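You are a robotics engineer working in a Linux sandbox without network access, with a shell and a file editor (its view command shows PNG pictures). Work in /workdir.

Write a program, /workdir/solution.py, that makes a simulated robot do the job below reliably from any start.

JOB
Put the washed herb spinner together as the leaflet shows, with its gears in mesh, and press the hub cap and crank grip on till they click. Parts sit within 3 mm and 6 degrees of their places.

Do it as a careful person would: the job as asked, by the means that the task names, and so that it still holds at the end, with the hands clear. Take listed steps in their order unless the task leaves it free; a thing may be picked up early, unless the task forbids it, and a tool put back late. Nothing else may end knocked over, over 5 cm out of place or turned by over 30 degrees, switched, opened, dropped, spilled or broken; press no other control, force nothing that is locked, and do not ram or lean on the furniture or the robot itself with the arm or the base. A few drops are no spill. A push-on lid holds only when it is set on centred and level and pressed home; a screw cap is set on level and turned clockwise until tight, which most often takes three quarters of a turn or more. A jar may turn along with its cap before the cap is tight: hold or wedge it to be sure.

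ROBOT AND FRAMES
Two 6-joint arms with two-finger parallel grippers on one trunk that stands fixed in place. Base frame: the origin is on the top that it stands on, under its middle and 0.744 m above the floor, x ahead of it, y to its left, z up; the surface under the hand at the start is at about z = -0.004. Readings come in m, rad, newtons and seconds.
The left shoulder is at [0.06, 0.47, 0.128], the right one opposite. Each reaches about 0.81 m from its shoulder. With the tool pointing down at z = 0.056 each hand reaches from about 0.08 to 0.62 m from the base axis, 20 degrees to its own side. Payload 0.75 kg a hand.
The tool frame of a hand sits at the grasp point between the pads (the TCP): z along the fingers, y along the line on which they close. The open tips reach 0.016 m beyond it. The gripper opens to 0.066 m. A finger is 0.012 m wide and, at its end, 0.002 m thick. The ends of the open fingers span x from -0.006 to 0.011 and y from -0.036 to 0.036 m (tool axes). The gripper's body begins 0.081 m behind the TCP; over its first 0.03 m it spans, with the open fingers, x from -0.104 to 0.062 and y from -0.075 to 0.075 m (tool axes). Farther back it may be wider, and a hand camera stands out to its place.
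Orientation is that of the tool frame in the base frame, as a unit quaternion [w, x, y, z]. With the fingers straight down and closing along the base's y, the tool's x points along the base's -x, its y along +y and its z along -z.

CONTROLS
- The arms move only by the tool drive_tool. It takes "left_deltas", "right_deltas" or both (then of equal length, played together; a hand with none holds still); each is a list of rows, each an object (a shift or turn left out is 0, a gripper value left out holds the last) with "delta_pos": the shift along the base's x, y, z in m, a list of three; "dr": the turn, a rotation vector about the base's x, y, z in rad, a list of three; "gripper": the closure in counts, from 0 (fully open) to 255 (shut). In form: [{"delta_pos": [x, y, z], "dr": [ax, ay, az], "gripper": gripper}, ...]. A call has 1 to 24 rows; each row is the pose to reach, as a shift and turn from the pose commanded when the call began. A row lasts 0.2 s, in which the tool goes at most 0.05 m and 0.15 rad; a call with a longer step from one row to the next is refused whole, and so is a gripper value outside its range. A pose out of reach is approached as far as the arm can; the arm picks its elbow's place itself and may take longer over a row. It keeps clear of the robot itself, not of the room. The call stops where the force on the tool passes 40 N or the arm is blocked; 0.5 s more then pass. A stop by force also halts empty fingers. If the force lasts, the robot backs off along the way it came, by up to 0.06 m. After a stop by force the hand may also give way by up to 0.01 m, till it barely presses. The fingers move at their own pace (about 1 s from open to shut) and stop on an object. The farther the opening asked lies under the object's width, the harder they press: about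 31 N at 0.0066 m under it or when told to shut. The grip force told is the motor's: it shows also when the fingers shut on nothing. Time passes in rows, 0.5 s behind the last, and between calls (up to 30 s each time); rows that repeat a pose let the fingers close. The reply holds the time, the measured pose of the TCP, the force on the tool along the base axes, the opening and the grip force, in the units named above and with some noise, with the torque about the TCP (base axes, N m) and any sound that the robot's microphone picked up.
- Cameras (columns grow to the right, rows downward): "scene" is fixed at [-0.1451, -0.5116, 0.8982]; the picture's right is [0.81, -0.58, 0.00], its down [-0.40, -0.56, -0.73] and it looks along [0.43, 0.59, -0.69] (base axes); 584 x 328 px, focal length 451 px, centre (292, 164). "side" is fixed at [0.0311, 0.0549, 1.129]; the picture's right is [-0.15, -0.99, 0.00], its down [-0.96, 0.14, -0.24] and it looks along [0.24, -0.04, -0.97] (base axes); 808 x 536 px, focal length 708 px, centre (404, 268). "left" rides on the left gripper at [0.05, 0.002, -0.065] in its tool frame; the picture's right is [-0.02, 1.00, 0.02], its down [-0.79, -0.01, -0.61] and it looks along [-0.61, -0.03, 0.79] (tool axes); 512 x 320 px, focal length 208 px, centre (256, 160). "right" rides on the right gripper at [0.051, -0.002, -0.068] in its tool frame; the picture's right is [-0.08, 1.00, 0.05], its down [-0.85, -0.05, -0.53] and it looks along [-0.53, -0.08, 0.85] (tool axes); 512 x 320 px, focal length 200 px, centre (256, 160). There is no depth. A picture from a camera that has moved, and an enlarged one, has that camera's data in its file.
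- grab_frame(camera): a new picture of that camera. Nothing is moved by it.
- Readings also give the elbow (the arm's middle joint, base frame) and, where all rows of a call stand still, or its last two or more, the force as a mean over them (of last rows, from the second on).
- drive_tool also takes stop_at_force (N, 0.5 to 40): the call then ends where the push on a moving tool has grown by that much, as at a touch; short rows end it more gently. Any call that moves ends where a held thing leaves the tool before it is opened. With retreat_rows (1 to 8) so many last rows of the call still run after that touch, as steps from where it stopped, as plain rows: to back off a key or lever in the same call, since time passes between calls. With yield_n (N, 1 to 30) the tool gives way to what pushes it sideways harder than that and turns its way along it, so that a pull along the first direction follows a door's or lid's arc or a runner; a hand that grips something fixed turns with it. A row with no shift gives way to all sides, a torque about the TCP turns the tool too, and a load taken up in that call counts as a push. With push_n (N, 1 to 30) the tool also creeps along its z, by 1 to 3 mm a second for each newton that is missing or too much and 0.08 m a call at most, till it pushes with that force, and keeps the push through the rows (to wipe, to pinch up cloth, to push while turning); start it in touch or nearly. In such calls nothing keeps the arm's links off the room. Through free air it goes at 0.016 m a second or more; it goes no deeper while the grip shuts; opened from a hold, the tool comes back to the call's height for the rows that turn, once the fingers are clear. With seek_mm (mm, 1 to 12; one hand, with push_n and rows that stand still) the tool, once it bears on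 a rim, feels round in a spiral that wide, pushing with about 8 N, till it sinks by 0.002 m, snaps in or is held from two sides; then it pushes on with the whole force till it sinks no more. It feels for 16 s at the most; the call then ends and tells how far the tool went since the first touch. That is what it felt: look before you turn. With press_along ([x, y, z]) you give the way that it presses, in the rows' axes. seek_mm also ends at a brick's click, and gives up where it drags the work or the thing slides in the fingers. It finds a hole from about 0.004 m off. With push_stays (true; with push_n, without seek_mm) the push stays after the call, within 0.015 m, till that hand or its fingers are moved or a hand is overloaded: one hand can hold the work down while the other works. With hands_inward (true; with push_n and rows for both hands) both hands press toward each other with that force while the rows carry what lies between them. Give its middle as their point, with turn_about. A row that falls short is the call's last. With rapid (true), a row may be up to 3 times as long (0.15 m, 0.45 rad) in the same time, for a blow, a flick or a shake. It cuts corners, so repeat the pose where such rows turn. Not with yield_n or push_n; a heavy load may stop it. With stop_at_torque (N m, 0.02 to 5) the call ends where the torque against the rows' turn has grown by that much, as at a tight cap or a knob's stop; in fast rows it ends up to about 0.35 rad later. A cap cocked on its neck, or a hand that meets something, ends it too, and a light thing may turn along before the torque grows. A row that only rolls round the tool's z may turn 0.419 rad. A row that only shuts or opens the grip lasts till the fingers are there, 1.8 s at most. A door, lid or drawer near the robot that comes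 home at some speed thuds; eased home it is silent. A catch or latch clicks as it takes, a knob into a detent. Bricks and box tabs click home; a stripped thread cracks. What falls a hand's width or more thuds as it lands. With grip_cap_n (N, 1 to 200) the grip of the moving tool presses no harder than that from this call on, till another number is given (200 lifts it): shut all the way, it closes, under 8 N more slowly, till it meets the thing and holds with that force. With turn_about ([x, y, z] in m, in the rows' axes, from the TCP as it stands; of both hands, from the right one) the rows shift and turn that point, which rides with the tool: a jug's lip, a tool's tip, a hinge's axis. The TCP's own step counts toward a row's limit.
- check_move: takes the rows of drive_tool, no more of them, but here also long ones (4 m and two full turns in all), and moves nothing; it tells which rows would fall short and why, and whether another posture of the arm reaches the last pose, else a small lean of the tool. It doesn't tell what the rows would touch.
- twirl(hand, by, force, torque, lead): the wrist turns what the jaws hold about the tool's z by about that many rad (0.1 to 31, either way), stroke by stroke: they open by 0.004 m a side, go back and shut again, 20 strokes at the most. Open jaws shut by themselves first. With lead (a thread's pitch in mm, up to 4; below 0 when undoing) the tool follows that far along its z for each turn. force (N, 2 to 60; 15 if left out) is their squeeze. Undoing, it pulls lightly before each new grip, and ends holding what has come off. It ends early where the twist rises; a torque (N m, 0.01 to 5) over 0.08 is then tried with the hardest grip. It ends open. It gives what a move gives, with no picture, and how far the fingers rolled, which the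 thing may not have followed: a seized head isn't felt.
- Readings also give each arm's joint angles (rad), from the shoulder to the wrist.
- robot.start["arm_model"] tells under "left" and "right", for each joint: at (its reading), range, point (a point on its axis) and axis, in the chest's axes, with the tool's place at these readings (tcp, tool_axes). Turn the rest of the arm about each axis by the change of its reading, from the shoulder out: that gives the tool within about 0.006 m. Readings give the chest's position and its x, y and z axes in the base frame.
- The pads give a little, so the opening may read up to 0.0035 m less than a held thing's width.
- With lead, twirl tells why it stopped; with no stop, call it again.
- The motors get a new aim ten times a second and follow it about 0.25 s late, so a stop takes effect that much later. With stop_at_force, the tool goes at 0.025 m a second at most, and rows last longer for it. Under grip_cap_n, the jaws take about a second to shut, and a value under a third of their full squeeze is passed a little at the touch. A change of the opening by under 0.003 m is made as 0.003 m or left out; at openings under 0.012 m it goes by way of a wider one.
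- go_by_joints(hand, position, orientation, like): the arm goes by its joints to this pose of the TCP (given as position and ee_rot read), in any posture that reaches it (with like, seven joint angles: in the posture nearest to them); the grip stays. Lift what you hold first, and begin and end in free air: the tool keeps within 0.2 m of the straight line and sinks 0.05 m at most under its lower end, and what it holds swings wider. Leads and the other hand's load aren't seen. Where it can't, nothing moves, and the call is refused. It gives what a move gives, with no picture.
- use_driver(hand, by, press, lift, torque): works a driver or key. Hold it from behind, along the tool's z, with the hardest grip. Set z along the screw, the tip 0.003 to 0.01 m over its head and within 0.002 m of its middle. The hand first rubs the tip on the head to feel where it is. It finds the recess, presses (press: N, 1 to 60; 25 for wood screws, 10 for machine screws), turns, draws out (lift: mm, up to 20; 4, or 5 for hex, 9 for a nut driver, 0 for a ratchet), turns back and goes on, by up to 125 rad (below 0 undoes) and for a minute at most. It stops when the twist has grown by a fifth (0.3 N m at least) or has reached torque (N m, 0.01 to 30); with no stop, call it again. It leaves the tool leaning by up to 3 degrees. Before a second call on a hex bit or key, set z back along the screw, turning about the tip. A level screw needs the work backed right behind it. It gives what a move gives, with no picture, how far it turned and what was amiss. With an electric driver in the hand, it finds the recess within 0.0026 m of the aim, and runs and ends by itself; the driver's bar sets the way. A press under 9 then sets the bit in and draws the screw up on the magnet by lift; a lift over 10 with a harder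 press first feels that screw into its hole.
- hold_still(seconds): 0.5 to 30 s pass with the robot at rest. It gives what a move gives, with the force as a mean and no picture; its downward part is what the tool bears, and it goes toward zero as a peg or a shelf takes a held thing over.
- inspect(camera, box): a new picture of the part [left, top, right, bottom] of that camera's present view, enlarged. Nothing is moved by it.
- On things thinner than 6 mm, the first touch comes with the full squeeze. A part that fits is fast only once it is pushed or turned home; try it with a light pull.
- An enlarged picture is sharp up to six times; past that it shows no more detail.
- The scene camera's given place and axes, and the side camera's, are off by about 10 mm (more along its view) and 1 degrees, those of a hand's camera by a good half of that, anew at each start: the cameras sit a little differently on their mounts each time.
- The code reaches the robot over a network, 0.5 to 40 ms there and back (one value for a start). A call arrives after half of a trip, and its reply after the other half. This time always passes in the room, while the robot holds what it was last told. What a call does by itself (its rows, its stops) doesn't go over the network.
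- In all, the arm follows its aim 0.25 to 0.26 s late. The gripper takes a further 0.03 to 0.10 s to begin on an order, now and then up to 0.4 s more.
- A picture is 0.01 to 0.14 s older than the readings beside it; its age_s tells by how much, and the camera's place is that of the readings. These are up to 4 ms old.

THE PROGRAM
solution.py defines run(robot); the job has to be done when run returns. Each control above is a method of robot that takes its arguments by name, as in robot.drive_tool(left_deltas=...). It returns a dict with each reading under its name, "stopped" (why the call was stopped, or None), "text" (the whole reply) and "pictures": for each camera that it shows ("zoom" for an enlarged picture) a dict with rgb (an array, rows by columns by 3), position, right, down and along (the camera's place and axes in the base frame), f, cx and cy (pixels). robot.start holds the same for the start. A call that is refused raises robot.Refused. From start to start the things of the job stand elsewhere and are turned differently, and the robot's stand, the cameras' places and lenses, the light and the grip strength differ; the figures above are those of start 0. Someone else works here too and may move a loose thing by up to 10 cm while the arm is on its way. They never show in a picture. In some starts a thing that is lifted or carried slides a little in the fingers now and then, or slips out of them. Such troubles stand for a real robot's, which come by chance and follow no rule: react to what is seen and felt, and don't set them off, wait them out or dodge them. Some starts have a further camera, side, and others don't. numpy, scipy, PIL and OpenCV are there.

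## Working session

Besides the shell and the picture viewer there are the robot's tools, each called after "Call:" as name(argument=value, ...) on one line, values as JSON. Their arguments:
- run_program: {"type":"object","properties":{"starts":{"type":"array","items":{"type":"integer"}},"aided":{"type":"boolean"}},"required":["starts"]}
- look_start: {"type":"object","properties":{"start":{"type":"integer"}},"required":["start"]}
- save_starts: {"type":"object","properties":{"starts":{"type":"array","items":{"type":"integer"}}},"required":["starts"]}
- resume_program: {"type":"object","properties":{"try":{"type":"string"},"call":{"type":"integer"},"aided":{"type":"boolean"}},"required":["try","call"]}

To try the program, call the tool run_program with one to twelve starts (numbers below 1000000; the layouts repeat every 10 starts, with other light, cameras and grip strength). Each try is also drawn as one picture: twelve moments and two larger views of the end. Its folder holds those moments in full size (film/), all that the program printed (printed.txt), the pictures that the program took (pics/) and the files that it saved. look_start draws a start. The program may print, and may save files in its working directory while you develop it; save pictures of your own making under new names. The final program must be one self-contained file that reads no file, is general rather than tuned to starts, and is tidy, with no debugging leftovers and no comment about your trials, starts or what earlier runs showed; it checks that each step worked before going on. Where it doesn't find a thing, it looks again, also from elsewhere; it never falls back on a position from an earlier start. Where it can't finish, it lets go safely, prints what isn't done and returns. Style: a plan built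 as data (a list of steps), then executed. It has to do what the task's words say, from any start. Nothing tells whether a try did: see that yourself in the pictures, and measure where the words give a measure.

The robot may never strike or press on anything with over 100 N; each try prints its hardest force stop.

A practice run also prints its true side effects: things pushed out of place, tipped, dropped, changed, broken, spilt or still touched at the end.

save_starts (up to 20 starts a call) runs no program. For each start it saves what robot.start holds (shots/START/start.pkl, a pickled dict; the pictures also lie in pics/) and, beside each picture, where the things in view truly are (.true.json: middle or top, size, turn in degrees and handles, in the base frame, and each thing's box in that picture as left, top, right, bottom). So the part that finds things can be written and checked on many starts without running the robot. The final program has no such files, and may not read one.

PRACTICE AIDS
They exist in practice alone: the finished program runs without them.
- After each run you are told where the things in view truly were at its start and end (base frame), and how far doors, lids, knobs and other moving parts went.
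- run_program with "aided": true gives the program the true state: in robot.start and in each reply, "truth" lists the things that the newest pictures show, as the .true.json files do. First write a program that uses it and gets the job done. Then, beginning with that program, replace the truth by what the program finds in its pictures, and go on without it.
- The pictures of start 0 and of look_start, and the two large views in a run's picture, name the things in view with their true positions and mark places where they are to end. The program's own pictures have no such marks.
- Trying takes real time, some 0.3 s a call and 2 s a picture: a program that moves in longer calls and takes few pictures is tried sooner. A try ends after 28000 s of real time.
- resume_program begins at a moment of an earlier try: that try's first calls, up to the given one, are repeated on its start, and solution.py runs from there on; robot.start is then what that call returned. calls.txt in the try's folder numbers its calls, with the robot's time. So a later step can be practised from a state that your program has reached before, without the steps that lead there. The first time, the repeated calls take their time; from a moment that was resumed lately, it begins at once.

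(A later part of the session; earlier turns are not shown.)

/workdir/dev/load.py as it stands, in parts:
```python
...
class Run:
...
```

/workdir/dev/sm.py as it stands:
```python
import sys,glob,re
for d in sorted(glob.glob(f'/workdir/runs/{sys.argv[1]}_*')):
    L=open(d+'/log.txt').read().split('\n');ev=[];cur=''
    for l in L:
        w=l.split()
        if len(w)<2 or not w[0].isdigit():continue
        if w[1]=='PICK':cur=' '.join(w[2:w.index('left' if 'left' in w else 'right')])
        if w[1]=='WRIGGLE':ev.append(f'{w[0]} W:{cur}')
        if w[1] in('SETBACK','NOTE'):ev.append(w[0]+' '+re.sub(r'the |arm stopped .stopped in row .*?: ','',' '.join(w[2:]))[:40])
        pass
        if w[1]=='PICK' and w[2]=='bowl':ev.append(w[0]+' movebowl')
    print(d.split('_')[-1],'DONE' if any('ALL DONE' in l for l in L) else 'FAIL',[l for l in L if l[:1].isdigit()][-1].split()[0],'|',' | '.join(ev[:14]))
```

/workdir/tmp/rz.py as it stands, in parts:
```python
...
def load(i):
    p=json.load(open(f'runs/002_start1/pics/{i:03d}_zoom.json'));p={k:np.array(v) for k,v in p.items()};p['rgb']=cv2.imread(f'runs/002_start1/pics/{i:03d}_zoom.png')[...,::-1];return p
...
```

Call:
run_program(starts=[70,77,78,79,80,81,82,83,84,85], aided=true)

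```text
start 70: the program ran to its end; ended at 669 s after 1013 calls; force stops 0; side effects: none; picture: runs/026_start70/film.png
truly, at the start (base frame, m): spinner bowl middle [0.38, 0.183, 0.036], turned -63.0 degrees; spinner basket middle [0.268, 0.36, 0.026], turned -121.0 degrees; drive plate middle [0.453, 0.37, 0.023], turned -97.0 degrees; spinner lid middle [0.459, -0.045, 0.009], turned -102.0 degrees; pinion gear middle [0.518, 0.448, 0.005], turned -72.0 degrees; idler gear middle [0.269, -0.138, 0.005], turned -94.0 degrees; idler gear middle [0.26, 0.169, 0.005], turned -111.0 degrees; idler gear middle [0.256, 0.121, 0.005], turned -63.0 degrees; crank wheel middle [0.322, -0.016, 0.017], turned -99.0 degrees; hub cap middle [0.225, 0.013, 0.003], turned 87.0 degrees; crank grip middle [0.173, 0.218, 0.009], turned 78.0 degrees; sediment cartridge middle [0.452, -0.395, 0.042], turned -106.0 degrees; resin cartridge middle [0.34, -0.371, 0.042], turned -116.0 degrees; filter base middle [0.369, -0.571, 0.019], turned -107.0 degrees; filter housing middle [0.486, -0.293, 0.056], turned 103.0 degrees; seal ring middle [0.226, -0.458, 0.012], turned -92.0 degrees
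truly, at the end (base frame, m): spinner bowl middle [0.462, 0.181, 0.036], turned -63.0 degrees; spinner basket middle [0.462, 0.181, 0.035], turned -145.0 degrees; drive plate middle [0.463, 0.18, 0.086], turned -114.0 degrees; spinner lid middle [0.463, 0.181, 0.081], turned -110.0 degrees; pinion gear middle [0.463, 0.18, 0.088], turned -107.0 degrees; idler gear middle [0.489, 0.185, 0.088], turned 174.0 degrees; idler gear middle [0.455, 0.156, 0.088], turned -17.0 degrees; idler gear middle [0.447, 0.2, 0.088], turned -40.0 degrees; crank wheel middle [0.464, 0.18, 0.1], turned 172.0 degrees; hub cap middle [0.463, 0.18, 0.11], turned 132.0 degrees; crank grip middle [0.429, 0.185, 0.119], turned 92.0 degrees; resin cartridge middle [0.34, -0.371, 0.042], turned -116.0 degrees; carbon cartridge middle [0.209, -0.366, 0.042], turned -140.0 degrees; purple lolly stick middle [0.29, 0.614, 0.044], turned -92.0 degrees; seal ring middle [0.226, -0.458, 0.012], turned -92.0 degrees; orange lolly stick middle [0.365, 0.612, 0.044], turned -92.0 degrees

start 77: the program ran to its end; ended at 559 s after 843 calls; force stops 0; side effects: none; picture: runs/026_start77/film.png
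truly, at the start (base frame, m): spinner bowl middle [0.382, 0.192, 0.036], turned -80.0 degrees; spinner basket middle [0.239, 0.383, 0.026], turned -87.0 degrees; drive plate middle [0.496, 0.407, 0.022], turned -88.0 degrees; spinner lid middle [0.472, 0.044, 0.008], turned -88.0 degrees; pinion gear middle [0.248, 0.141, 0.003], turned -71.0 degrees; idler gear middle [0.294, 0.513, 0.003], turned -101.0 degrees; idler gear middle [0.342, -0.112, 0.003], turned -91.0 degrees; idler gear middle [0.184, 0.207, 0.003], turned -105.0 degrees; crank wheel middle [0.312, 0.018, 0.016], turned -105.0 degrees; hub cap middle [0.182, -0.022, 0.001], turned 118.0 degrees; crank grip middle [0.204, 0.277, 0.008], turned 57.0 degrees; filter housing middle [0.277, -0.187, 0.055], turned 108.0 degrees; filter housing middle [0.479, -0.183, 0.055], turned 82.0 degrees; filter housing middle [0.416, -0.257, 0.055], turned 113.0 degrees; carbon cartridge middle [0.265, -0.314, 0.04], turned -87.0 degrees; herb spinner leaflet middle [0.691, 0.248, 0.135], turned -89.0 degrees
truly, at the end (base frame, m): spinner bowl middle [0.382, 0.19, 0.036], turned -79.0 degrees; spinner basket middle [0.382, 0.19, 0.035], turned -84.0 degrees; drive plate middle [0.382, 0.189, 0.089], turned -118.0 degrees; spinner lid middle [0.382, 0.189, 0.084], turned 151.0 degrees; pinion gear middle [0.382, 0.189, 0.091], turned -113.0 degrees; idler gear middle [0.358, 0.203, 0.091], turned -142.0 degrees; idler gear middle [0.383, 0.162, 0.091], turned 99.0 degrees; idler gear middle [0.405, 0.204, 0.091], turned -94.0 degrees; crank wheel middle [0.382, 0.189, 0.105], turned -134.0 degrees; hub cap middle [0.382, 0.189, 0.115], turned 73.0 degrees; crank grip middle [0.356, 0.162, 0.124], turned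 54.0 degrees; resin cartridge middle [0.334, -0.353, 0.04], turned -115.0 degrees; seal ring middle [0.23, -0.489, 0.009], turned -83.0 degrees; seal rest middle [0.23, -0.489, 0.0], turned -83.0 degrees; seal ring middle [0.22, -0.398, 0.009], turned -83.0 degrees; carbon cartridge middle [0.265, -0.314, 0.04], turned -87.0 degrees

start 78: the program ran to its end; ended at 661 s after 898 calls; force stops 0; side effects: none; picture: runs/026_start78/film.png
truly, at the start (base frame, m): spinner bowl middle [0.396, 0.136, 0.038], turned -78.0 degrees; spinner basket middle [0.299, 0.34, 0.028], turned -100.0 degrees; drive plate middle [0.486, 0.364, 0.024], turned -76.0 degrees; spinner lid middle [0.449, -0.062, 0.01], turned -78.0 degrees; pinion gear middle [0.254, 0.116, 0.005], turned -113.0 degrees; idler gear middle [0.196, 0.15, 0.005], turned -93.0 degrees; idler gear middle [0.266, 0.163, 0.005], turned -96.0 degrees; idler gear middle [0.373, 0.448, 0.005], turned -74.0 degrees; crank wheel middle [0.266, -0.055, 0.018], turned -93.0 degrees; hub cap middle [0.282, -0.143, 0.003], turned 83.0 degrees; crank grip middle [0.309, -0.205, 0.01], turned 56.0 degrees; filter housing middle [0.356, -0.247, 0.058], turned 40.0 degrees; filter housing middle [0.26, -0.287, 0.058], turned 116.0 degrees; filter housing middle [0.451, -0.306, 0.058], turned 102.0 degrees; resin cartridge middle [0.359, -0.371, 0.042], turned -108.0 degrees; carbon cartridge middle [0.265, -0.386, 0.042], turned -111.0 degrees
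truly, at the end (base frame, m): spinner bowl middle [0.397, 0.135, 0.038], turned -79.0 degrees; spinner basket middle [0.398, 0.135, 0.037], turned -132.0 degrees; drive plate middle [0.398, 0.135, 0.09], turned -107.0 degrees; spinner lid middle [0.398, 0.135, 0.085], turned -60.0 degrees; pinion gear middle [0.398, 0.135, 0.093], turned -104.0 degrees; idler gear middle [0.412, 0.112, 0.093], turned -71.0 degrees; idler gear middle [0.371, 0.135, 0.093], turned -122.0 degrees; idler gear middle [0.412, 0.158, 0.093], turned -120.0 degrees; crank wheel middle [0.398, 0.135, 0.106], turned -142.0 degrees; hub cap middle [0.398, 0.135, 0.116], turned 112.0 degrees; crank grip middle [0.369, 0.113, 0.125], turned -107.0 degrees; purple lolly stick middle [0.275, 0.602, 0.044], turned -89.0 degrees; carbon cartridge middle [0.265, -0.386, 0.042], turned -111.0 degrees; resin cartridge middle [0.359, -0.371, 0.042], turned -108.0 degrees; seal ring middle [0.201, -0.5, 0.013], turned -104.0 degrees; filter housing middle [0.26, -0.287, 0.058], turned 116.0 degrees

start 79: the program ran to its end; ended at 602 s after 863 calls; force stops 0; side effects: none; picture: runs/026_start79/film.png
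truly, at the start (base frame, m): spinner bowl middle [0.38, 0.207, 0.034], turned -101.0 degrees; spinner basket middle [0.279, 0.39, 0.025], turned -108.0 degrees; drive plate middle [0.471, 0.399, 0.021], turned -90.0 degrees; spinner lid middle [0.458, 0.006, 0.008], turned -87.0 degrees; pinion gear middle [0.253, 0.084, 0.004], turned -62.0 degrees; idler gear middle [0.409, -0.142, 0.004], turned -124.0 degrees; idler gear middle [0.226, 0.155, 0.004], turned -93.0 degrees; idler gear middle [0.306, 0.505, 0.004], turned -68.0 degrees; crank wheel middle [0.305, -0.021, 0.016], turned -60.0 degrees; hub cap middle [0.162, 0.23, 0.002], turned 72.0 degrees; crank grip middle [0.332, -0.162, 0.009], turned 95.0 degrees; filter housing middle [0.249, -0.27, 0.061], turned 99.0 degrees; filter housing middle [0.397, -0.255, 0.061], turned 96.0 degrees; filter housing middle [0.501, -0.243, 0.061], turned 52.0 degrees; resin cartridge middle [0.321, -0.318, 0.041], turned -72.0 degrees; orange lolly stick middle [0.372, 0.632, 0.043], turned -104.0 degrees
truly, at the end (base frame, m): spinner bowl middle [0.381, 0.206, 0.034], turned -101.0 degrees; spinner basket middle [0.381, 0.206, 0.033], turned -121.0 degrees; drive plate middle [0.382, 0.206, 0.083], turned -120.0 degrees; spinner lid middle [0.382, 0.206, 0.078], turned -57.0 degrees; pinion gear middle [0.382, 0.206, 0.085], turned -60.0 degrees; idler gear middle [0.393, 0.229, 0.085], turned 90.0 degrees; idler gear middle [0.396, 0.185, 0.085], turned -76.0 degrees; idler gear middle [0.356, 0.204, 0.085], turned -125.0 degrees; crank wheel middle [0.382, 0.206, 0.097], turned -13.0 degrees; hub cap middle [0.382, 0.206, 0.106], turned 90.0 degrees; crank grip middle [0.416, 0.199, 0.115], turned -57.0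 degrees; carbon cartridge middle [0.296, -0.388, 0.041], turned -45.0 degrees; seal ring middle [0.199, -0.464, 0.01], turned -84.0 degrees; purple lolly stick middle [0.3, 0.651, 0.043], turned -104.0 degrees; orange lolly stick middle [0.372, 0.632, 0.043], turned -104.0 degrees; resin cartridge middle [0.321, -0.318, 0.041], turned -72.0 degrees

start 80: the program ran to its end; ended at 580 s after 928 calls; force stops 0; side effects: none; picture: runs/026_start80/film.png
truly, at the start (base frame, m): spinner bowl middle [0.38, 0.183, 0.036], turned -63.0 degrees; spinner basket middle [0.268, 0.36, 0.026], turned -121.0 degrees; drive plate middle [0.453, 0.37, 0.023], turned -97.0 degrees; spinner lid middle [0.459, -0.045, 0.009], turned -102.0 degrees; pinion gear middle [0.518, 0.448, 0.005], turned -72.0 degrees; idler gear middle [0.269, -0.138, 0.005], turned -94.0 degrees; idler gear middle [0.26, 0.169, 0.005], turned -111.0 degrees; idler gear middle [0.256, 0.121, 0.005], turned -63.0 degrees; crank wheel middle [0.322, -0.016, 0.017], turned -99.0 degrees; hub cap middle [0.225, 0.013, 0.003], turned 87.0 degrees; crank grip middle [0.173, 0.218, 0.009], turned 78.0 degrees; sediment cartridge middle [0.452, -0.395, 0.042], turned -106.0 degrees; resin cartridge middle [0.34, -0.371, 0.042], turned -116.0 degrees; filter base middle [0.369, -0.571, 0.019], turned -107.0 degrees; filter housing middle [0.486, -0.293, 0.056], turned 103.0 degrees; seal ring middle [0.226, -0.458, 0.012], turned -92.0 degrees
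truly, at the end (base frame, m): spinner bowl middle [0.379, 0.183, 0.036], turned -62.0 degrees; spinner basket middle [0.38, 0.183, 0.035], turned -117.0 degrees; drive plate middle [0.381, 0.183, 0.086], turned -128.0 degrees; spinner lid middle [0.381, 0.183, 0.081], turned -91.0 degrees; pinion gear middle [0.381, 0.183, 0.088], turned -129.0 degrees; idler gear middle [0.381, 0.157, 0.088], turned -58.0 degrees; idler gear middle [0.403, 0.196, 0.088], turned -153.0 degrees; idler gear middle [0.358, 0.196, 0.088], turned -126.0 degrees; crank wheel middle [0.38, 0.183, 0.1], turned -111.0 degrees; hub cap middle [0.381, 0.183, 0.11], turned 116.0 degrees; crank grip middle [0.368, 0.15, 0.119], turned 92.0 degrees; resin cartridge middle [0.34, -0.371, 0.042], turned -116.0 degrees; carbon cartridge middle [0.209, -0.366, 0.042], turned -140.0 degrees; purple lolly stick middle [0.29, 0.614, 0.044], turned -92.0 degrees; seal ring middle [0.226, -0.458, 0.012], turned -92.0 degrees; orange lolly stick middle [0.365, 0.612, 0.044], turned -92.0 degrees

start 81: the program ran to its end; ended at 38 s after 34 calls; force stops 0; side effects: none; picture: runs/026_start81/film.png
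truly, at the start (base frame, m): spinner bowl middle [0.424, 0.183, 0.036], turned -88.0 degrees; spinner basket middle [0.486, 0.329, 0.026], turned -93.0 degrees; drive plate middle [0.259, 0.361, 0.023], turned -89.0 degrees; spinner lid middle [0.442, -0.026, 0.009], turned -67.0 degrees; pinion gear middle [0.239, 0.217, 0.005], turned -39.0 degrees; idler gear middle [0.301, 0.171, 0.005], turned -76.0 degrees; idler gear middle [0.378, -0.138, 0.005], turned -70.0 degrees; idler gear middle [0.328, -0.107, 0.005], turned -89.0 degrees; crank wheel middle [0.292, 0.002, 0.017], turned -125.0 degrees; hub cap middle [0.2, 0.08, 0.003], turned 124.0 degrees; crank grip middle [0.421, 0.446, 0.009], turned 71.0 degrees; filter housing middle [0.347, -0.214, 0.059], turned 82.0 degrees; filter housing middle [0.22, -0.261, 0.059], turned 47.0 degrees; filter housing middle [0.476, -0.217, 0.059], turned 61.0 degrees; orange lolly stick middle [0.308, 0.632, 0.044], turned -87.0 degrees; purple lolly stick middle [0.233, 0.628, 0.044], turned -87.0 degrees
truly, at the end (base frame, m): spinner bowl middle [0.424, 0.183, 0.036], turned -88.0 degrees; spinner basket middle [0.486, 0.329, 0.026], turned -93.0 degrees; drive plate middle [0.259, 0.361, 0.023], turned -89.0 degrees; spinner lid middle [0.442, -0.026, 0.009], turned -67.0 degrees; pinion gear middle [0.239, 0.217, 0.005], turned -39.0 degrees; idler gear middle [0.301, 0.171, 0.005], turned -76.0 degrees; idler gear middle [0.378, -0.138, 0.005], turned -70.0 degrees; idler gear middle [0.328, -0.107, 0.005], turned -89.0 degrees; crank wheel middle [0.292, 0.002, 0.017], turned -125.0 degrees; hub cap middle [0.2, 0.08, 0.003], turned 124.0 degrees; crank grip middle [0.421, 0.446, 0.009], turned 71.0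 degrees; filter housing middle [0.347, -0.214, 0.059], turned 82.0 degrees; orange lolly stick middle [0.308, 0.632, 0.044], turned -87.0 degrees; purple lolly stick middle [0.233, 0.628, 0.044], turned -87.0 degrees; green lolly stick middle [0.383, 0.636, 0.044], turned -87.0 degrees; filter housing middle [0.476, -0.217, 0.059], turned 61.0 degrees
Not done: place basket, place drive plate, place lid, place pinion, place idler 1, place idler 2, place idler 3, place crank wheel, place hub cap, press hub cap, place crank grip, press crank grip - the robot refused a call (row 4 steps farther than a row can; nothing moved)

start 82: the program ran to its end; ended at 289 s after 419 calls; force stops 1, the hardest at 138 N; side effects: none; picture: runs/026_start82/film.png
truly, at the start (base frame, m): spinner bowl middle [0.449, 0.158, 0.039], turned -63.0 degrees; spinner basket middle [0.477, 0.379, 0.029], turned -102.0 degrees; drive plate middle [0.315, 0.378, 0.026], turned -80.0 degrees; spinner lid middle [0.483, -0.02, 0.012], turned -83.0 degrees; pinion gear middle [0.245, 0.234, 0.008], turned -87.0 degrees; idler gear middle [0.307, 0.491, 0.008], turned -116.0 degrees; idler gear middle [0.318, 0.15, 0.008], turned -108.0 degrees; idler gear middle [0.304, 0.071, 0.008], turned -82.0 degrees; crank wheel middle [0.289, -0.04, 0.02], turned -61.0 degrees; hub cap middle [0.424, -0.161, 0.006], turned 73.0 degrees; crank grip middle [0.294, -0.113, 0.013], turned 60.0 degrees; filter housing middle [0.367, -0.208, 0.06], turned 66.0 degrees; filter housing middle [0.293, -0.251, 0.06], turned 112.0 degrees; filter housing middle [0.515, -0.24, 0.06], turned 31.0 degrees; orange lolly stick middle [0.328, 0.637, 0.047], turned -82.0 degrees;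 resin cartridge middle [0.352, -0.33, 0.045], turned -121.0 degrees
truly, at the end (base frame, m): spinner bowl middle [0.45, 0.152, 0.039], turned -51.0 degrees; spinner basket middle [0.451, 0.152, 0.038], turned -92.0 degrees; drive plate middle [0.45, 0.154, 0.091], turned -104.0 degrees; spinner lid middle [0.45, 0.154, 0.084], turned -126.0 degrees; pinion gear middle [0.245, 0.234, 0.008], turned -87.0 degrees; idler gear middle [0.307, 0.491, 0.008], turned -116.0 degrees; idler gear middle [0.318, 0.15, 0.008], turned -108.0 degrees; idler gear middle [0.304, 0.071, 0.008], turned -82.0 degrees; crank wheel middle [0.289, -0.04, 0.02], turned -61.0 degrees; hub cap middle [0.424, -0.161, 0.006], turned 73.0 degrees; crank grip middle [0.294, -0.113, 0.013], turned 60.0 degrees; carbon cartridge middle [0.294, -0.372, 0.045], turned -99.0 degrees; purple lolly stick middle [0.254, 0.627, 0.047], turned -82.0 degrees; seal ring middle [0.196, -0.455, 0.015], turned -71.0 degrees; seal ring middle [0.227, -0.542, 0.015], turned -71.0 degrees; orange lolly stick middle [0.328, 0.637, 0.047], turned -82.0 degrees
Not done: place lid, place pinion, place idler 1, place idler 2, place idler 3, place crank wheel, place hub cap, press hub cap, place crank grip, press crank grip - the drive plate is not where it should be

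start 83: the program ran to its end; ended at 597 s after 892 calls; force stops 0; side effects: none; picture: runs/026_start83/film.png
truly, at the start (base frame, m): spinner bowl middle [0.367, 0.237, 0.038], turned -86.0 degrees; spinner basket middle [0.438, 0.434, 0.029], turned -74.0 degrees; drive plate middle [0.286, 0.413, 0.026], turned -70.0 degrees; spinner lid middle [0.455, 0.041, 0.012], turned -91.0 degrees; pinion gear middle [0.365, -0.064, 0.008], turned -120.0 degrees; idler gear middle [0.206, 0.243, 0.008], turned -44.0 degrees; idler gear middle [0.261, 0.194, 0.008], turned -91.0 degrees; idler gear middle [0.348, 0.533, 0.008], turned -116.0 degrees; crank wheel middle [0.318, 0.027, 0.02], turned -77.0 degrees; hub cap middle [0.218, -0.023, 0.006], turned 99.0 degrees; crank grip middle [0.214, 0.147, 0.013], turned 138.0 degrees; carbon cartridge middle [0.345, -0.331, 0.045], turned -83.0 degrees; filter base middle [0.483, -0.537, 0.022], turned -107.0 degrees; seal ring middle [0.3, -0.558, 0.015], turned -90.0 degrees; seal rest middle [0.3, -0.558, 0.006], turned -90.0 degrees; resin cartridge middle [0.418, -0.291, 0.045], turned -66.0 degrees
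truly, at the end (base frame, m): spinner bowl middle [0.367, 0.237, 0.038], turned -85.0 degrees; spinner basket middle [0.368, 0.236, 0.038], turned -101.0 degrees; drive plate middle [0.367, 0.236, 0.088], turned -87.0 degrees; spinner lid middle [0.368, 0.236, 0.083], turned -150.0 degrees; pinion gear middle [0.367, 0.236, 0.09], turned 96.0 degrees; idler gear middle [0.345, 0.223, 0.09], turned -8.0 degrees; idler gear middle [0.367, 0.262, 0.09], turned -129.0 degrees; idler gear middle [0.39, 0.223, 0.09], turned -132.0 degrees; crank wheel middle [0.368, 0.235, 0.103], turned -116.0 degrees; hub cap middle [0.367, 0.236, 0.112], turned 53.0 degrees; crank grip middle [0.353, 0.204, 0.121], turned 153.0 degrees; seal ring middle [0.301, -0.459, 0.015], turned -90.0 degrees; purple lolly stick middle [0.27, 0.632, 0.047], turned -70.0 degrees; seal ring middle [0.3, -0.558, 0.015], turned -90.0 degrees; carbon cartridge middle [0.345, -0.331, 0.045], turned -83.0 degrees; seal rest middle [0.3, -0.558, 0.006], turned -90.0 degrees

start 84: the program ran to its end; ended at 624 s after 889 calls; force stops 0; side effects: none; picture: runs/026_start84/film.png
truly, at the start (base frame, m): spinner bowl middle [0.408, 0.157, 0.033], turned -84.0 degrees; spinner basket middle [0.246, 0.369, 0.023], turned -121.0 degrees; drive plate middle [0.455, 0.406, 0.02], turned -80.0 degrees; spinner lid middle [0.468, -0.068, 0.007], turned -103.0 degrees; pinion gear middle [0.237, 0.5, 0.003], turned -98.0 degrees; idler gear middle [0.262, 0.233, 0.003], turned -93.0 degrees; idler gear middle [0.225, 0.157, 0.003], turned -84.0 degrees; idler gear middle [0.327, -0.175, 0.003], turned -127.0 degrees; crank wheel middle [0.282, -0.045, 0.015], turned -83.0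 degrees; hub cap middle [0.256, 0.041, 0.001], turned 112.0 degrees; crank grip middle [0.358, -0.103, 0.007], turned 102.0 degrees; sediment cartridge middle [0.485, -0.409, 0.04], turned -105.0 degrees; filter housing middle [0.343, -0.33, 0.051], turned 102.0 degrees; filter base middle [0.405, -0.563, 0.016], turned -113.0 degrees; resin cartridge middle [0.284, -0.381, 0.04], turned -107.0 degrees; seal ring middle [0.237, -0.504, 0.009], turned -108.0 degrees
truly, at the end (base frame, m): spinner bowl middle [0.407, 0.157, 0.033], turned -85.0 degrees; spinner basket middle [0.407, 0.157, 0.032], turned -132.0 degrees; drive plate middle [0.408, 0.157, 0.081], turned -109.0 degrees; spinner lid middle [0.408, 0.157, 0.077], turned -83.0 degrees; pinion gear middle [0.408, 0.157, 0.084], turned 131.0 degrees; idler gear middle [0.385, 0.167, 0.084], turned -37.0 degrees; idler gear middle [0.428, 0.173, 0.084], turned -63.0 degrees; idler gear middle [0.411, 0.132, 0.084], turned 57.0 degrees; crank wheel middle [0.408, 0.157, 0.096], turned -143.0 degrees; hub cap middle [0.408, 0.157, 0.105], turned 133.0 degrees; crank grip middle [0.38, 0.136, 0.114], turned 116.0 degrees; resin cartridge middle [0.284, -0.381, 0.04], turned -107.0 degrees; purple lolly stick middle [0.278, 0.612, 0.042], turned -91.0 degrees; carbon cartridge middle [0.217, -0.375, 0.04], turned -78.0 degrees; filter housing middle [0.343, -0.33, 0.051], turned 102.0 degrees; orange lolly stick middle [0.353, 0.611, 0.042], turned -91.0 degrees

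start 85: the program ran to its end; ended at 637 s after 1018 calls; force stops 0; side effects: none; picture: runs/026_start85/film.png
truly, at the start (base frame, m): spinner bowl middle [0.389, 0.118, 0.032], turned -100.0 degrees; spinner basket middle [0.529, 0.311, 0.022], turned -99.0 degrees; drive plate middle [0.358, 0.325, 0.019], turned -75.0 degrees; spinner lid middle [0.477, -0.039, 0.005], turned -74.0 degrees; pinion gear middle [0.49, 0.4, 0.001], turned -95.0 degrees; idler gear middle [0.322, -0.096, 0.001], turned -98.0 degrees; idler gear middle [0.24, 0.145, 0.001], turned -96.0 degrees; idler gear middle [0.226, 0.078, 0.001], turned -133.0 degrees; crank wheel middle [0.25, -0.042, 0.013], turned -92.0 degrees; hub cap middle [0.234, 0.248, -0.002], turned 80.0 degrees; crank grip middle [0.158, -0.138, 0.005], turned 112.0 degrees; filter housing middle [0.375, -0.254, 0.053], turned 45.0 degrees; filter housing middle [0.188, -0.309, 0.053], turned 40.0 degrees; filter housing middle [0.485, -0.303, 0.053], turned 122.0 degrees; purple lolly stick middle [0.368, 0.594, 0.04], turned -97.0 degrees; resin cartridge middle [0.352, -0.379, 0.038], turned -83.0 degrees
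truly, at the end (base frame, m): spinner bowl middle [0.387, 0.118, 0.032], turned -100.0 degrees; spinner basket middle [0.387, 0.118, 0.031], turned -147.0 degrees; drive plate middle [0.387, 0.117, 0.082], turned -90.0 degrees; spinner lid middle [0.388, 0.117, 0.077], turned -74.0 degrees; pinion gear middle [0.387, 0.117, 0.084], turned 90.0 degrees; idler gear middle [0.362, 0.123, 0.084], turned 59.0 degrees; idler gear middle [0.395, 0.092, 0.084], turned -38.0 degrees; idler gear middle [0.406, 0.136, 0.084], turned -109.0 degrees; crank wheel middle [0.387, 0.117, 0.097], turned -163.0 degrees; hub cap middle [0.387, 0.117, 0.106], turned 78.0 degrees; crank grip middle [0.354, 0.107, 0.115], turned 159.0 degrees; carbon cartridge middle [0.272, -0.392, 0.038], turned -42.0 degrees; resin cartridge middle [0.352, -0.379, 0.038], turned -83.0 degrees; purple lolly stick middle [0.368, 0.594, 0.04], turned -97.0 degrees; seal ring middle [0.213, -0.482, 0.007], turned -107.0 degrees; filter housing middle [0.188, -0.309, 0.053], turned 40.0 degrees
```

```bash
cd /workdir && python dev/sm.py 026
```

```text
start70 DONE 1013 | 22 views of bowl do not agree | 327 W:lid | 681 W:idler 3 | 731 seat of crank wheel can't be made out
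start77 DONE 843 | 479 W:idler 1
start78 DONE 898 | 104 basket is not where it should be | 302 W:lid | 603 W:crank wheel | 628 W:crank wheel | 656 W:crank wheel
start79 DONE 863 | 
start80 DONE 928 | 
start81 FAIL 32 | 7 right arm was blocked; commanded pose is | 8 robot refused a call (row 2 steps farthe | 16 right arm was blocked; commanded pose is | 17 robot refused a call (row 4 steps farthe
start82 FAIL 419 | 293 W:lid | 348 W:lid | 358 drive plate is not where it should be | 373 drive plate is not where it should be | 388 drive plate is not where it should be | 403 drive plate is not where it should be
start83 DONE 892 | 81 basket is not where it should be | 756 W:hub cap
start84 DONE 889 | 
start85 DONE 1018 | 250 W:drive plate | 842 W:hub cap
```

```bash
cd /workdir; cut -c1-330 runs/026_start81/log.txt | head -24; head -c 1500 runs/026_start81/calls.txt
```

```text
1    move right [0. 0. 0. 0. 0. 0.] miss [-4.55 -8.89 13.04 -0.02  0.1   0.08] W [1. 1. 1. 1. 1. 1.]
4    move left [0. 0. 0. 0. 0. 0.] miss [-0.39  0.1   0.01  0.03  0.11  0.  ] W [1. 1. 1. 1. 1. 1.]
7    TEXT stopped in row 18 (right hand): the arm was blocked; the commanded pose is now the measured one stops so far: 1 | stopped in row 18 (right hand): the arm was blocked; the commanded pose is now the measured one
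7 SETBACK the right arm stopped (stopped in row 18 (right hand): the arm was blocked; the commanded pose is now the measured one)
8 snap scene
8 SETBACK the robot refused a call (row 2 steps farther than a row can; nothing moved)
9 snap scene
10    TEXT None stops so far: 1
10    move right [ 7.01 12.12  0.   -0.    0.    0.  ] miss [-0.41 -0.71  2.72 -0.   -0.    0.  ] W [1. 1. 1. 1. 1. 1.]
11    TEXT None stops so far: 1
12    TEXT None stops so far: 1
13    TEXT None stops so far: 1
13    move left [-0.39  0.1   0.01  0.03  0.11  0.  ] miss [0. 0. 0. 0. 0. 0.] W [1. 1. 1. 1. 1. 1.]
14    TEXT None stops so far: 1
15    TEXT None stops so far: 1
16    TEXT stopped in row 14 (right hand): the arm was blocked; the commanded pose is now the measured one right hand out of reach, approached as far as the arm can: row 13 (row 13: the arm would meet the robot's body; short by 0.004 m and 0.0 rad) | stops so far: 2 | stopped in row 14 (right hand): the arm was blocked; the comm
16 SETBACK the right arm stopped (stopped in row 14 (right hand): the arm was blocked; the commanded pose is now the measured one)
17 snap scene
17 SETBACK the robot refused a call (row 4 steps farther than a row can; nothing moved)
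18 snap scene
19    TEXT None stops so far: 2
19    move right [ 7.01 12.12  0.   -0.    0.    0.  ] miss [-0.36 -0.93  2.3   0.08 -0.1  -0.03] W [1. 1. 1. 1. 1. 1.]
20    TEXT None stops so far: 2
21    TEXT None stops so far: 2
1 1.0 s drive_tool
2 2.0 s drive_tool
3 2.9 s drive_tool
4 3.9 s drive_tool
5 4.8 s drive_tool
6 5.8 s drive_tool
7 10.4 s drive_tool
8 10.5 s inspect
9 10.6 s inspect
10 12.1 s drive_tool
11 13.1 s drive_tool
12 14.0 s drive_tool
13 15.0 s drive_tool
14 15.9 s drive_tool
15 16.9 s drive_tool
16 20.6 s drive_tool
17 20.6 s inspect
18 20.7 s inspect
19 22.3 s drive_tool
20 23.2 s drive_tool
21 24.2 s drive_tool
22 25.5 s drive_tool
23 26.5 s drive_tool
24 27.4 s drive_tool
25 31.2 s drive_tool
26 32.1 s drive_tool
27 33.1 s drive_tool
28 34.0 s drive_tool
29 35.0 s drive_tool
30 35.9 s drive_tool
31 36.9 s drive_tool
32 38.4 s drive_tool
```

View /workdir/runs/026_start81/film.png

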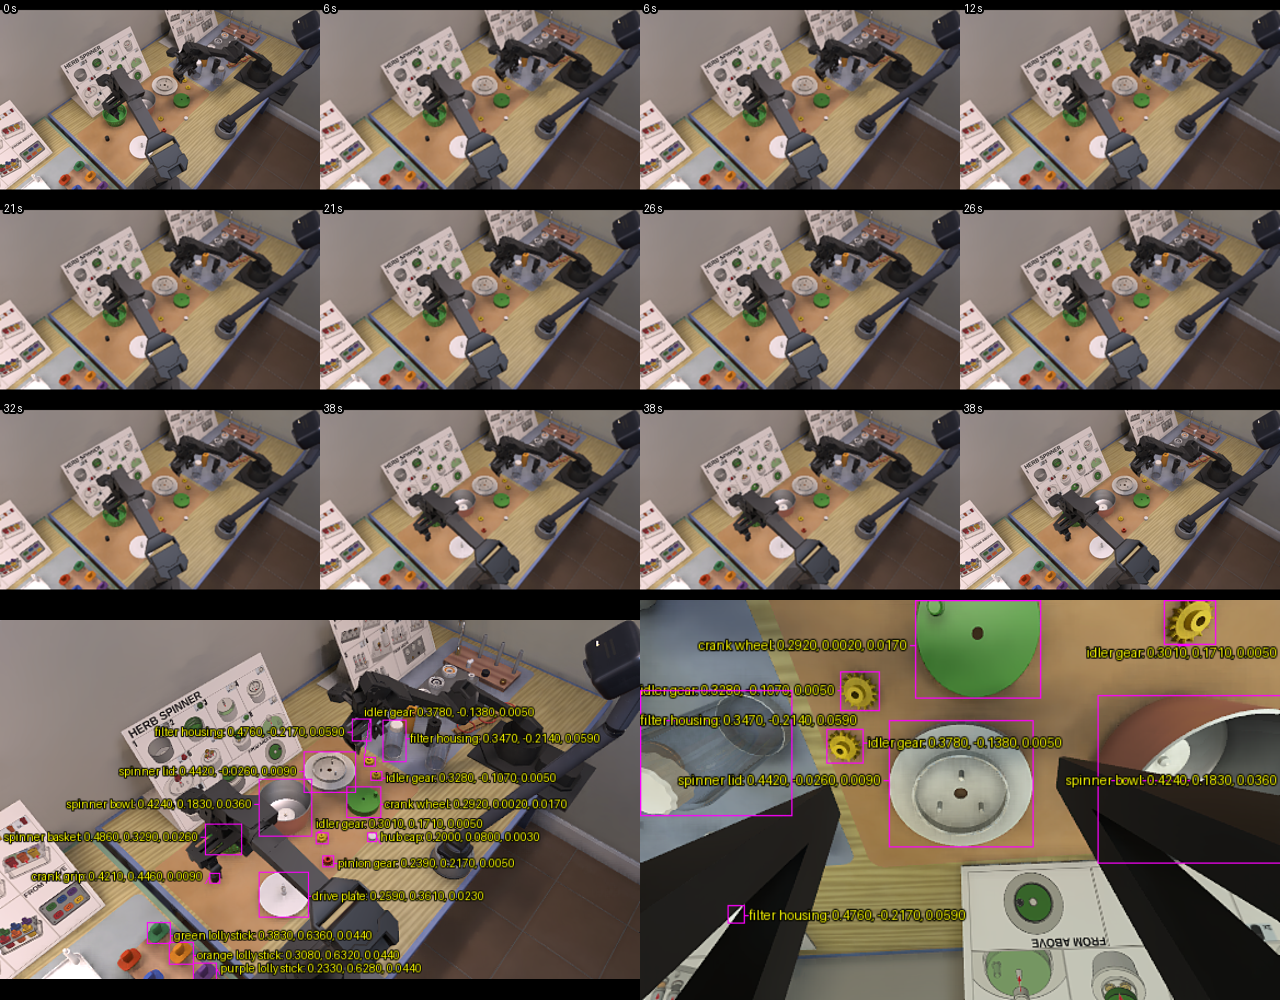

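```bash
cd /workdir && python - <<'E'
exec(open('/workdir/dev/load.py').read())
r=Run('026_start81')
for a in r.arm:
    if a['side']=='right': print(a['n'],'q',a['q'],'aim',a['aim'],np.array(a['F']))
for d in sorted(glob.glob('runs/02[3-6]*')):
    r=Run(os.path.basename(d));a=[a for a in r.arm if a['side']=='right']
    if abs(a[0]['q'][0])>.05: print(d[5:],a[0]['q'],a[2]['q'])
E
grep -m1 '^16 ' runs/026_start81/log.txt | cut -c1-600; ls runs/026_start81 runs/026_start81/pics | head -20
```

```text
1 q [1.13 0.95 0.02 0.01 2.21 1.11] aim [1.13 0.62 0.62 0.   1.89 1.11] [-1.1 -0.8  2.1]
2 q [1.13 0.95 0.02 0.01 2.21 1.11] aim [1.13 0.62 0.62 0.   1.89 1.11] [-0.9 -1.4  1.3]
3 q [1.13 0.95 0.02 0.01 2.21 1.11] aim [1.13 0.62 0.62 0.   1.89 1.11] [-1.7 -1.   1.1]
7 q [ 1.05  0.97  0.03 -0.    2.21  1.03] aim [-0.   -0.75  2.46 -0.    1.4  -0.01] [-0.7 -2.1 -1.2]
10 q [ 1.05  0.96  0.05 -0.    2.2   1.03] aim [ 1.05  0.33  1.23 -0.    1.59  1.03] [3.5 7.5 6.3]
11 q [ 1.05  0.96  0.05 -0.    2.2   1.03] aim [ 1.05  0.33  1.23 -0.    1.59  1.03] [4.5 7.8 6.4]
12 q [ 1.05  0.96  0.05 -0.    2.2   1.03] aim [ 1.05  0.33  1.23 -0.    1.59  1.03] [5.6 7.7 5.3]
16 q [ 1.05  0.96  0.04 -0.    2.21  1.03] aim [-0.   -1.05  3.04 -0.    1.11 -0.  ] [-1.1 -3.4 -2.3]
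19 q [ 1.05  0.96  0.04 -0.    2.21  1.03] aim [ 1.05  0.04  1.81 -0.    1.31  1.04] [3.7 6.6 7.3]
20 q [ 1.05  0.96  0.04 -0.    2.21  1.03] aim [ 1.05  0.04  1.81 -0.    1.31  1.04] [4.1 7.5 6.5]
21 q [ 1.05  0.96  0.04 -0.    2.21  1.03] aim [ 1.05  0.04  1.81 -0.    1.31  1.04] [4.1 7.2 8. ]
22 q [ 1.05  0.95  0.04 -0.01  2.21  1.03] aim [ 1.05  0.03  1.81 -0.01  1.31  1.04] [4.2 8.3 6.2]
23 q [ 1.05  0.95  0.04 -0.01  2.21  1.03] aim [ 1.05  0.03  1.81 -0.01  1.31  1.04] [4.5 6.6 7. ]
24 q [ 1.05  0.95  0.04 -0.01  2.21  1.03] aim [ 1.05  0.03  1.81 -0.01  1.31  1.04] [4.1 7.7 6.5]
25 q [ 1.05  0.96  0.04 -0.01  2.21  1.03] aim [-0.   -1.35  3.63  0.    0.82  0.  ] [-2.6 -5.6 -4.9]
023_start61 [1.12 0.64 0.63 0.   1.89 1.11] [1.12 0.64 0.64 0.   1.89 1.11]
023_start64 [1.13 0.66 0.62 0.   1.9  1.11] [1.13 0.66 0.62 0.   1.9  1.11]
023_start68 [0.96 0.6  0.69 0.   1.87 0.95] [0.96 0.6  0.69 0.   1.87 0.95]
023_start69 [0.98 0.64 0.63 0.   1.9  0.97] [0.98 0.64 0.63 0.   1.9  0.97]
024_start64 [1.13 0.66 0.61 0.   1.9  1.11] [1.13 0.66 0.62 0.   1.9  1.11]
024_start72 [0.98 0.64 0.62 0.   1.91 0.97] [0.98 0.64 0.62 0.   1.91 0.97]
025_start72 [0.98 0.64 0.62 0.   1.91 0.97] [0.98 0.64 0.62 0.   1.91 0.97]
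026_start77 [1.12 0.64 0.64 0.   1.89 1.11] [1.12 0.64 0.64 0.   1.89 1.11]
026_start78 [0.95 0.54 0.8  0.   1.83 0.94] [0.95 0.54 0.8  0.   1.83 0.94]
026_start79 [1.12 0.65 0.63 0.   1.89 1.11] [1.12 0.65 0.63 0.   1.89 1.11]
026_start81 [1.13 0.95 0.02 0.01 2.21 1.11] [1.13 0.95 0.02 0.01 2.21 1.11]
026_start82 [0.98 0.64 0.62 0.   1.91 0.97] [0.98 0.64 0.62 0.   1.91 0.97]
026_start85 [1.11 0.65 0.63 0.   1.89 1.1 ] [1.11 0.65 0.63 0.   1.89 1.1 ]
16    TEXT stopped in row 14 (right hand): the arm was blocked; the commanded pose is now the measured one right hand out of reach, approached as far as the arm can: row 13 (row 13: the arm would meet the robot's body; short by 0.004 m and 0.0 rad) | stops so far: 2 | stopped in row 14 (right hand): the arm was blocked; the commanded pose is now the measured one
runs/026_start81:
calls.txt
film
film.png
log.txt
pics
printed.txt
solution.py
views.pkl

runs/026_start81/pics:
000_left.json
000_left.png
000_right.json
000_right.png
000_scene.json
000_scene.png
000_side.json
000_side.png
009_zoom.json
```

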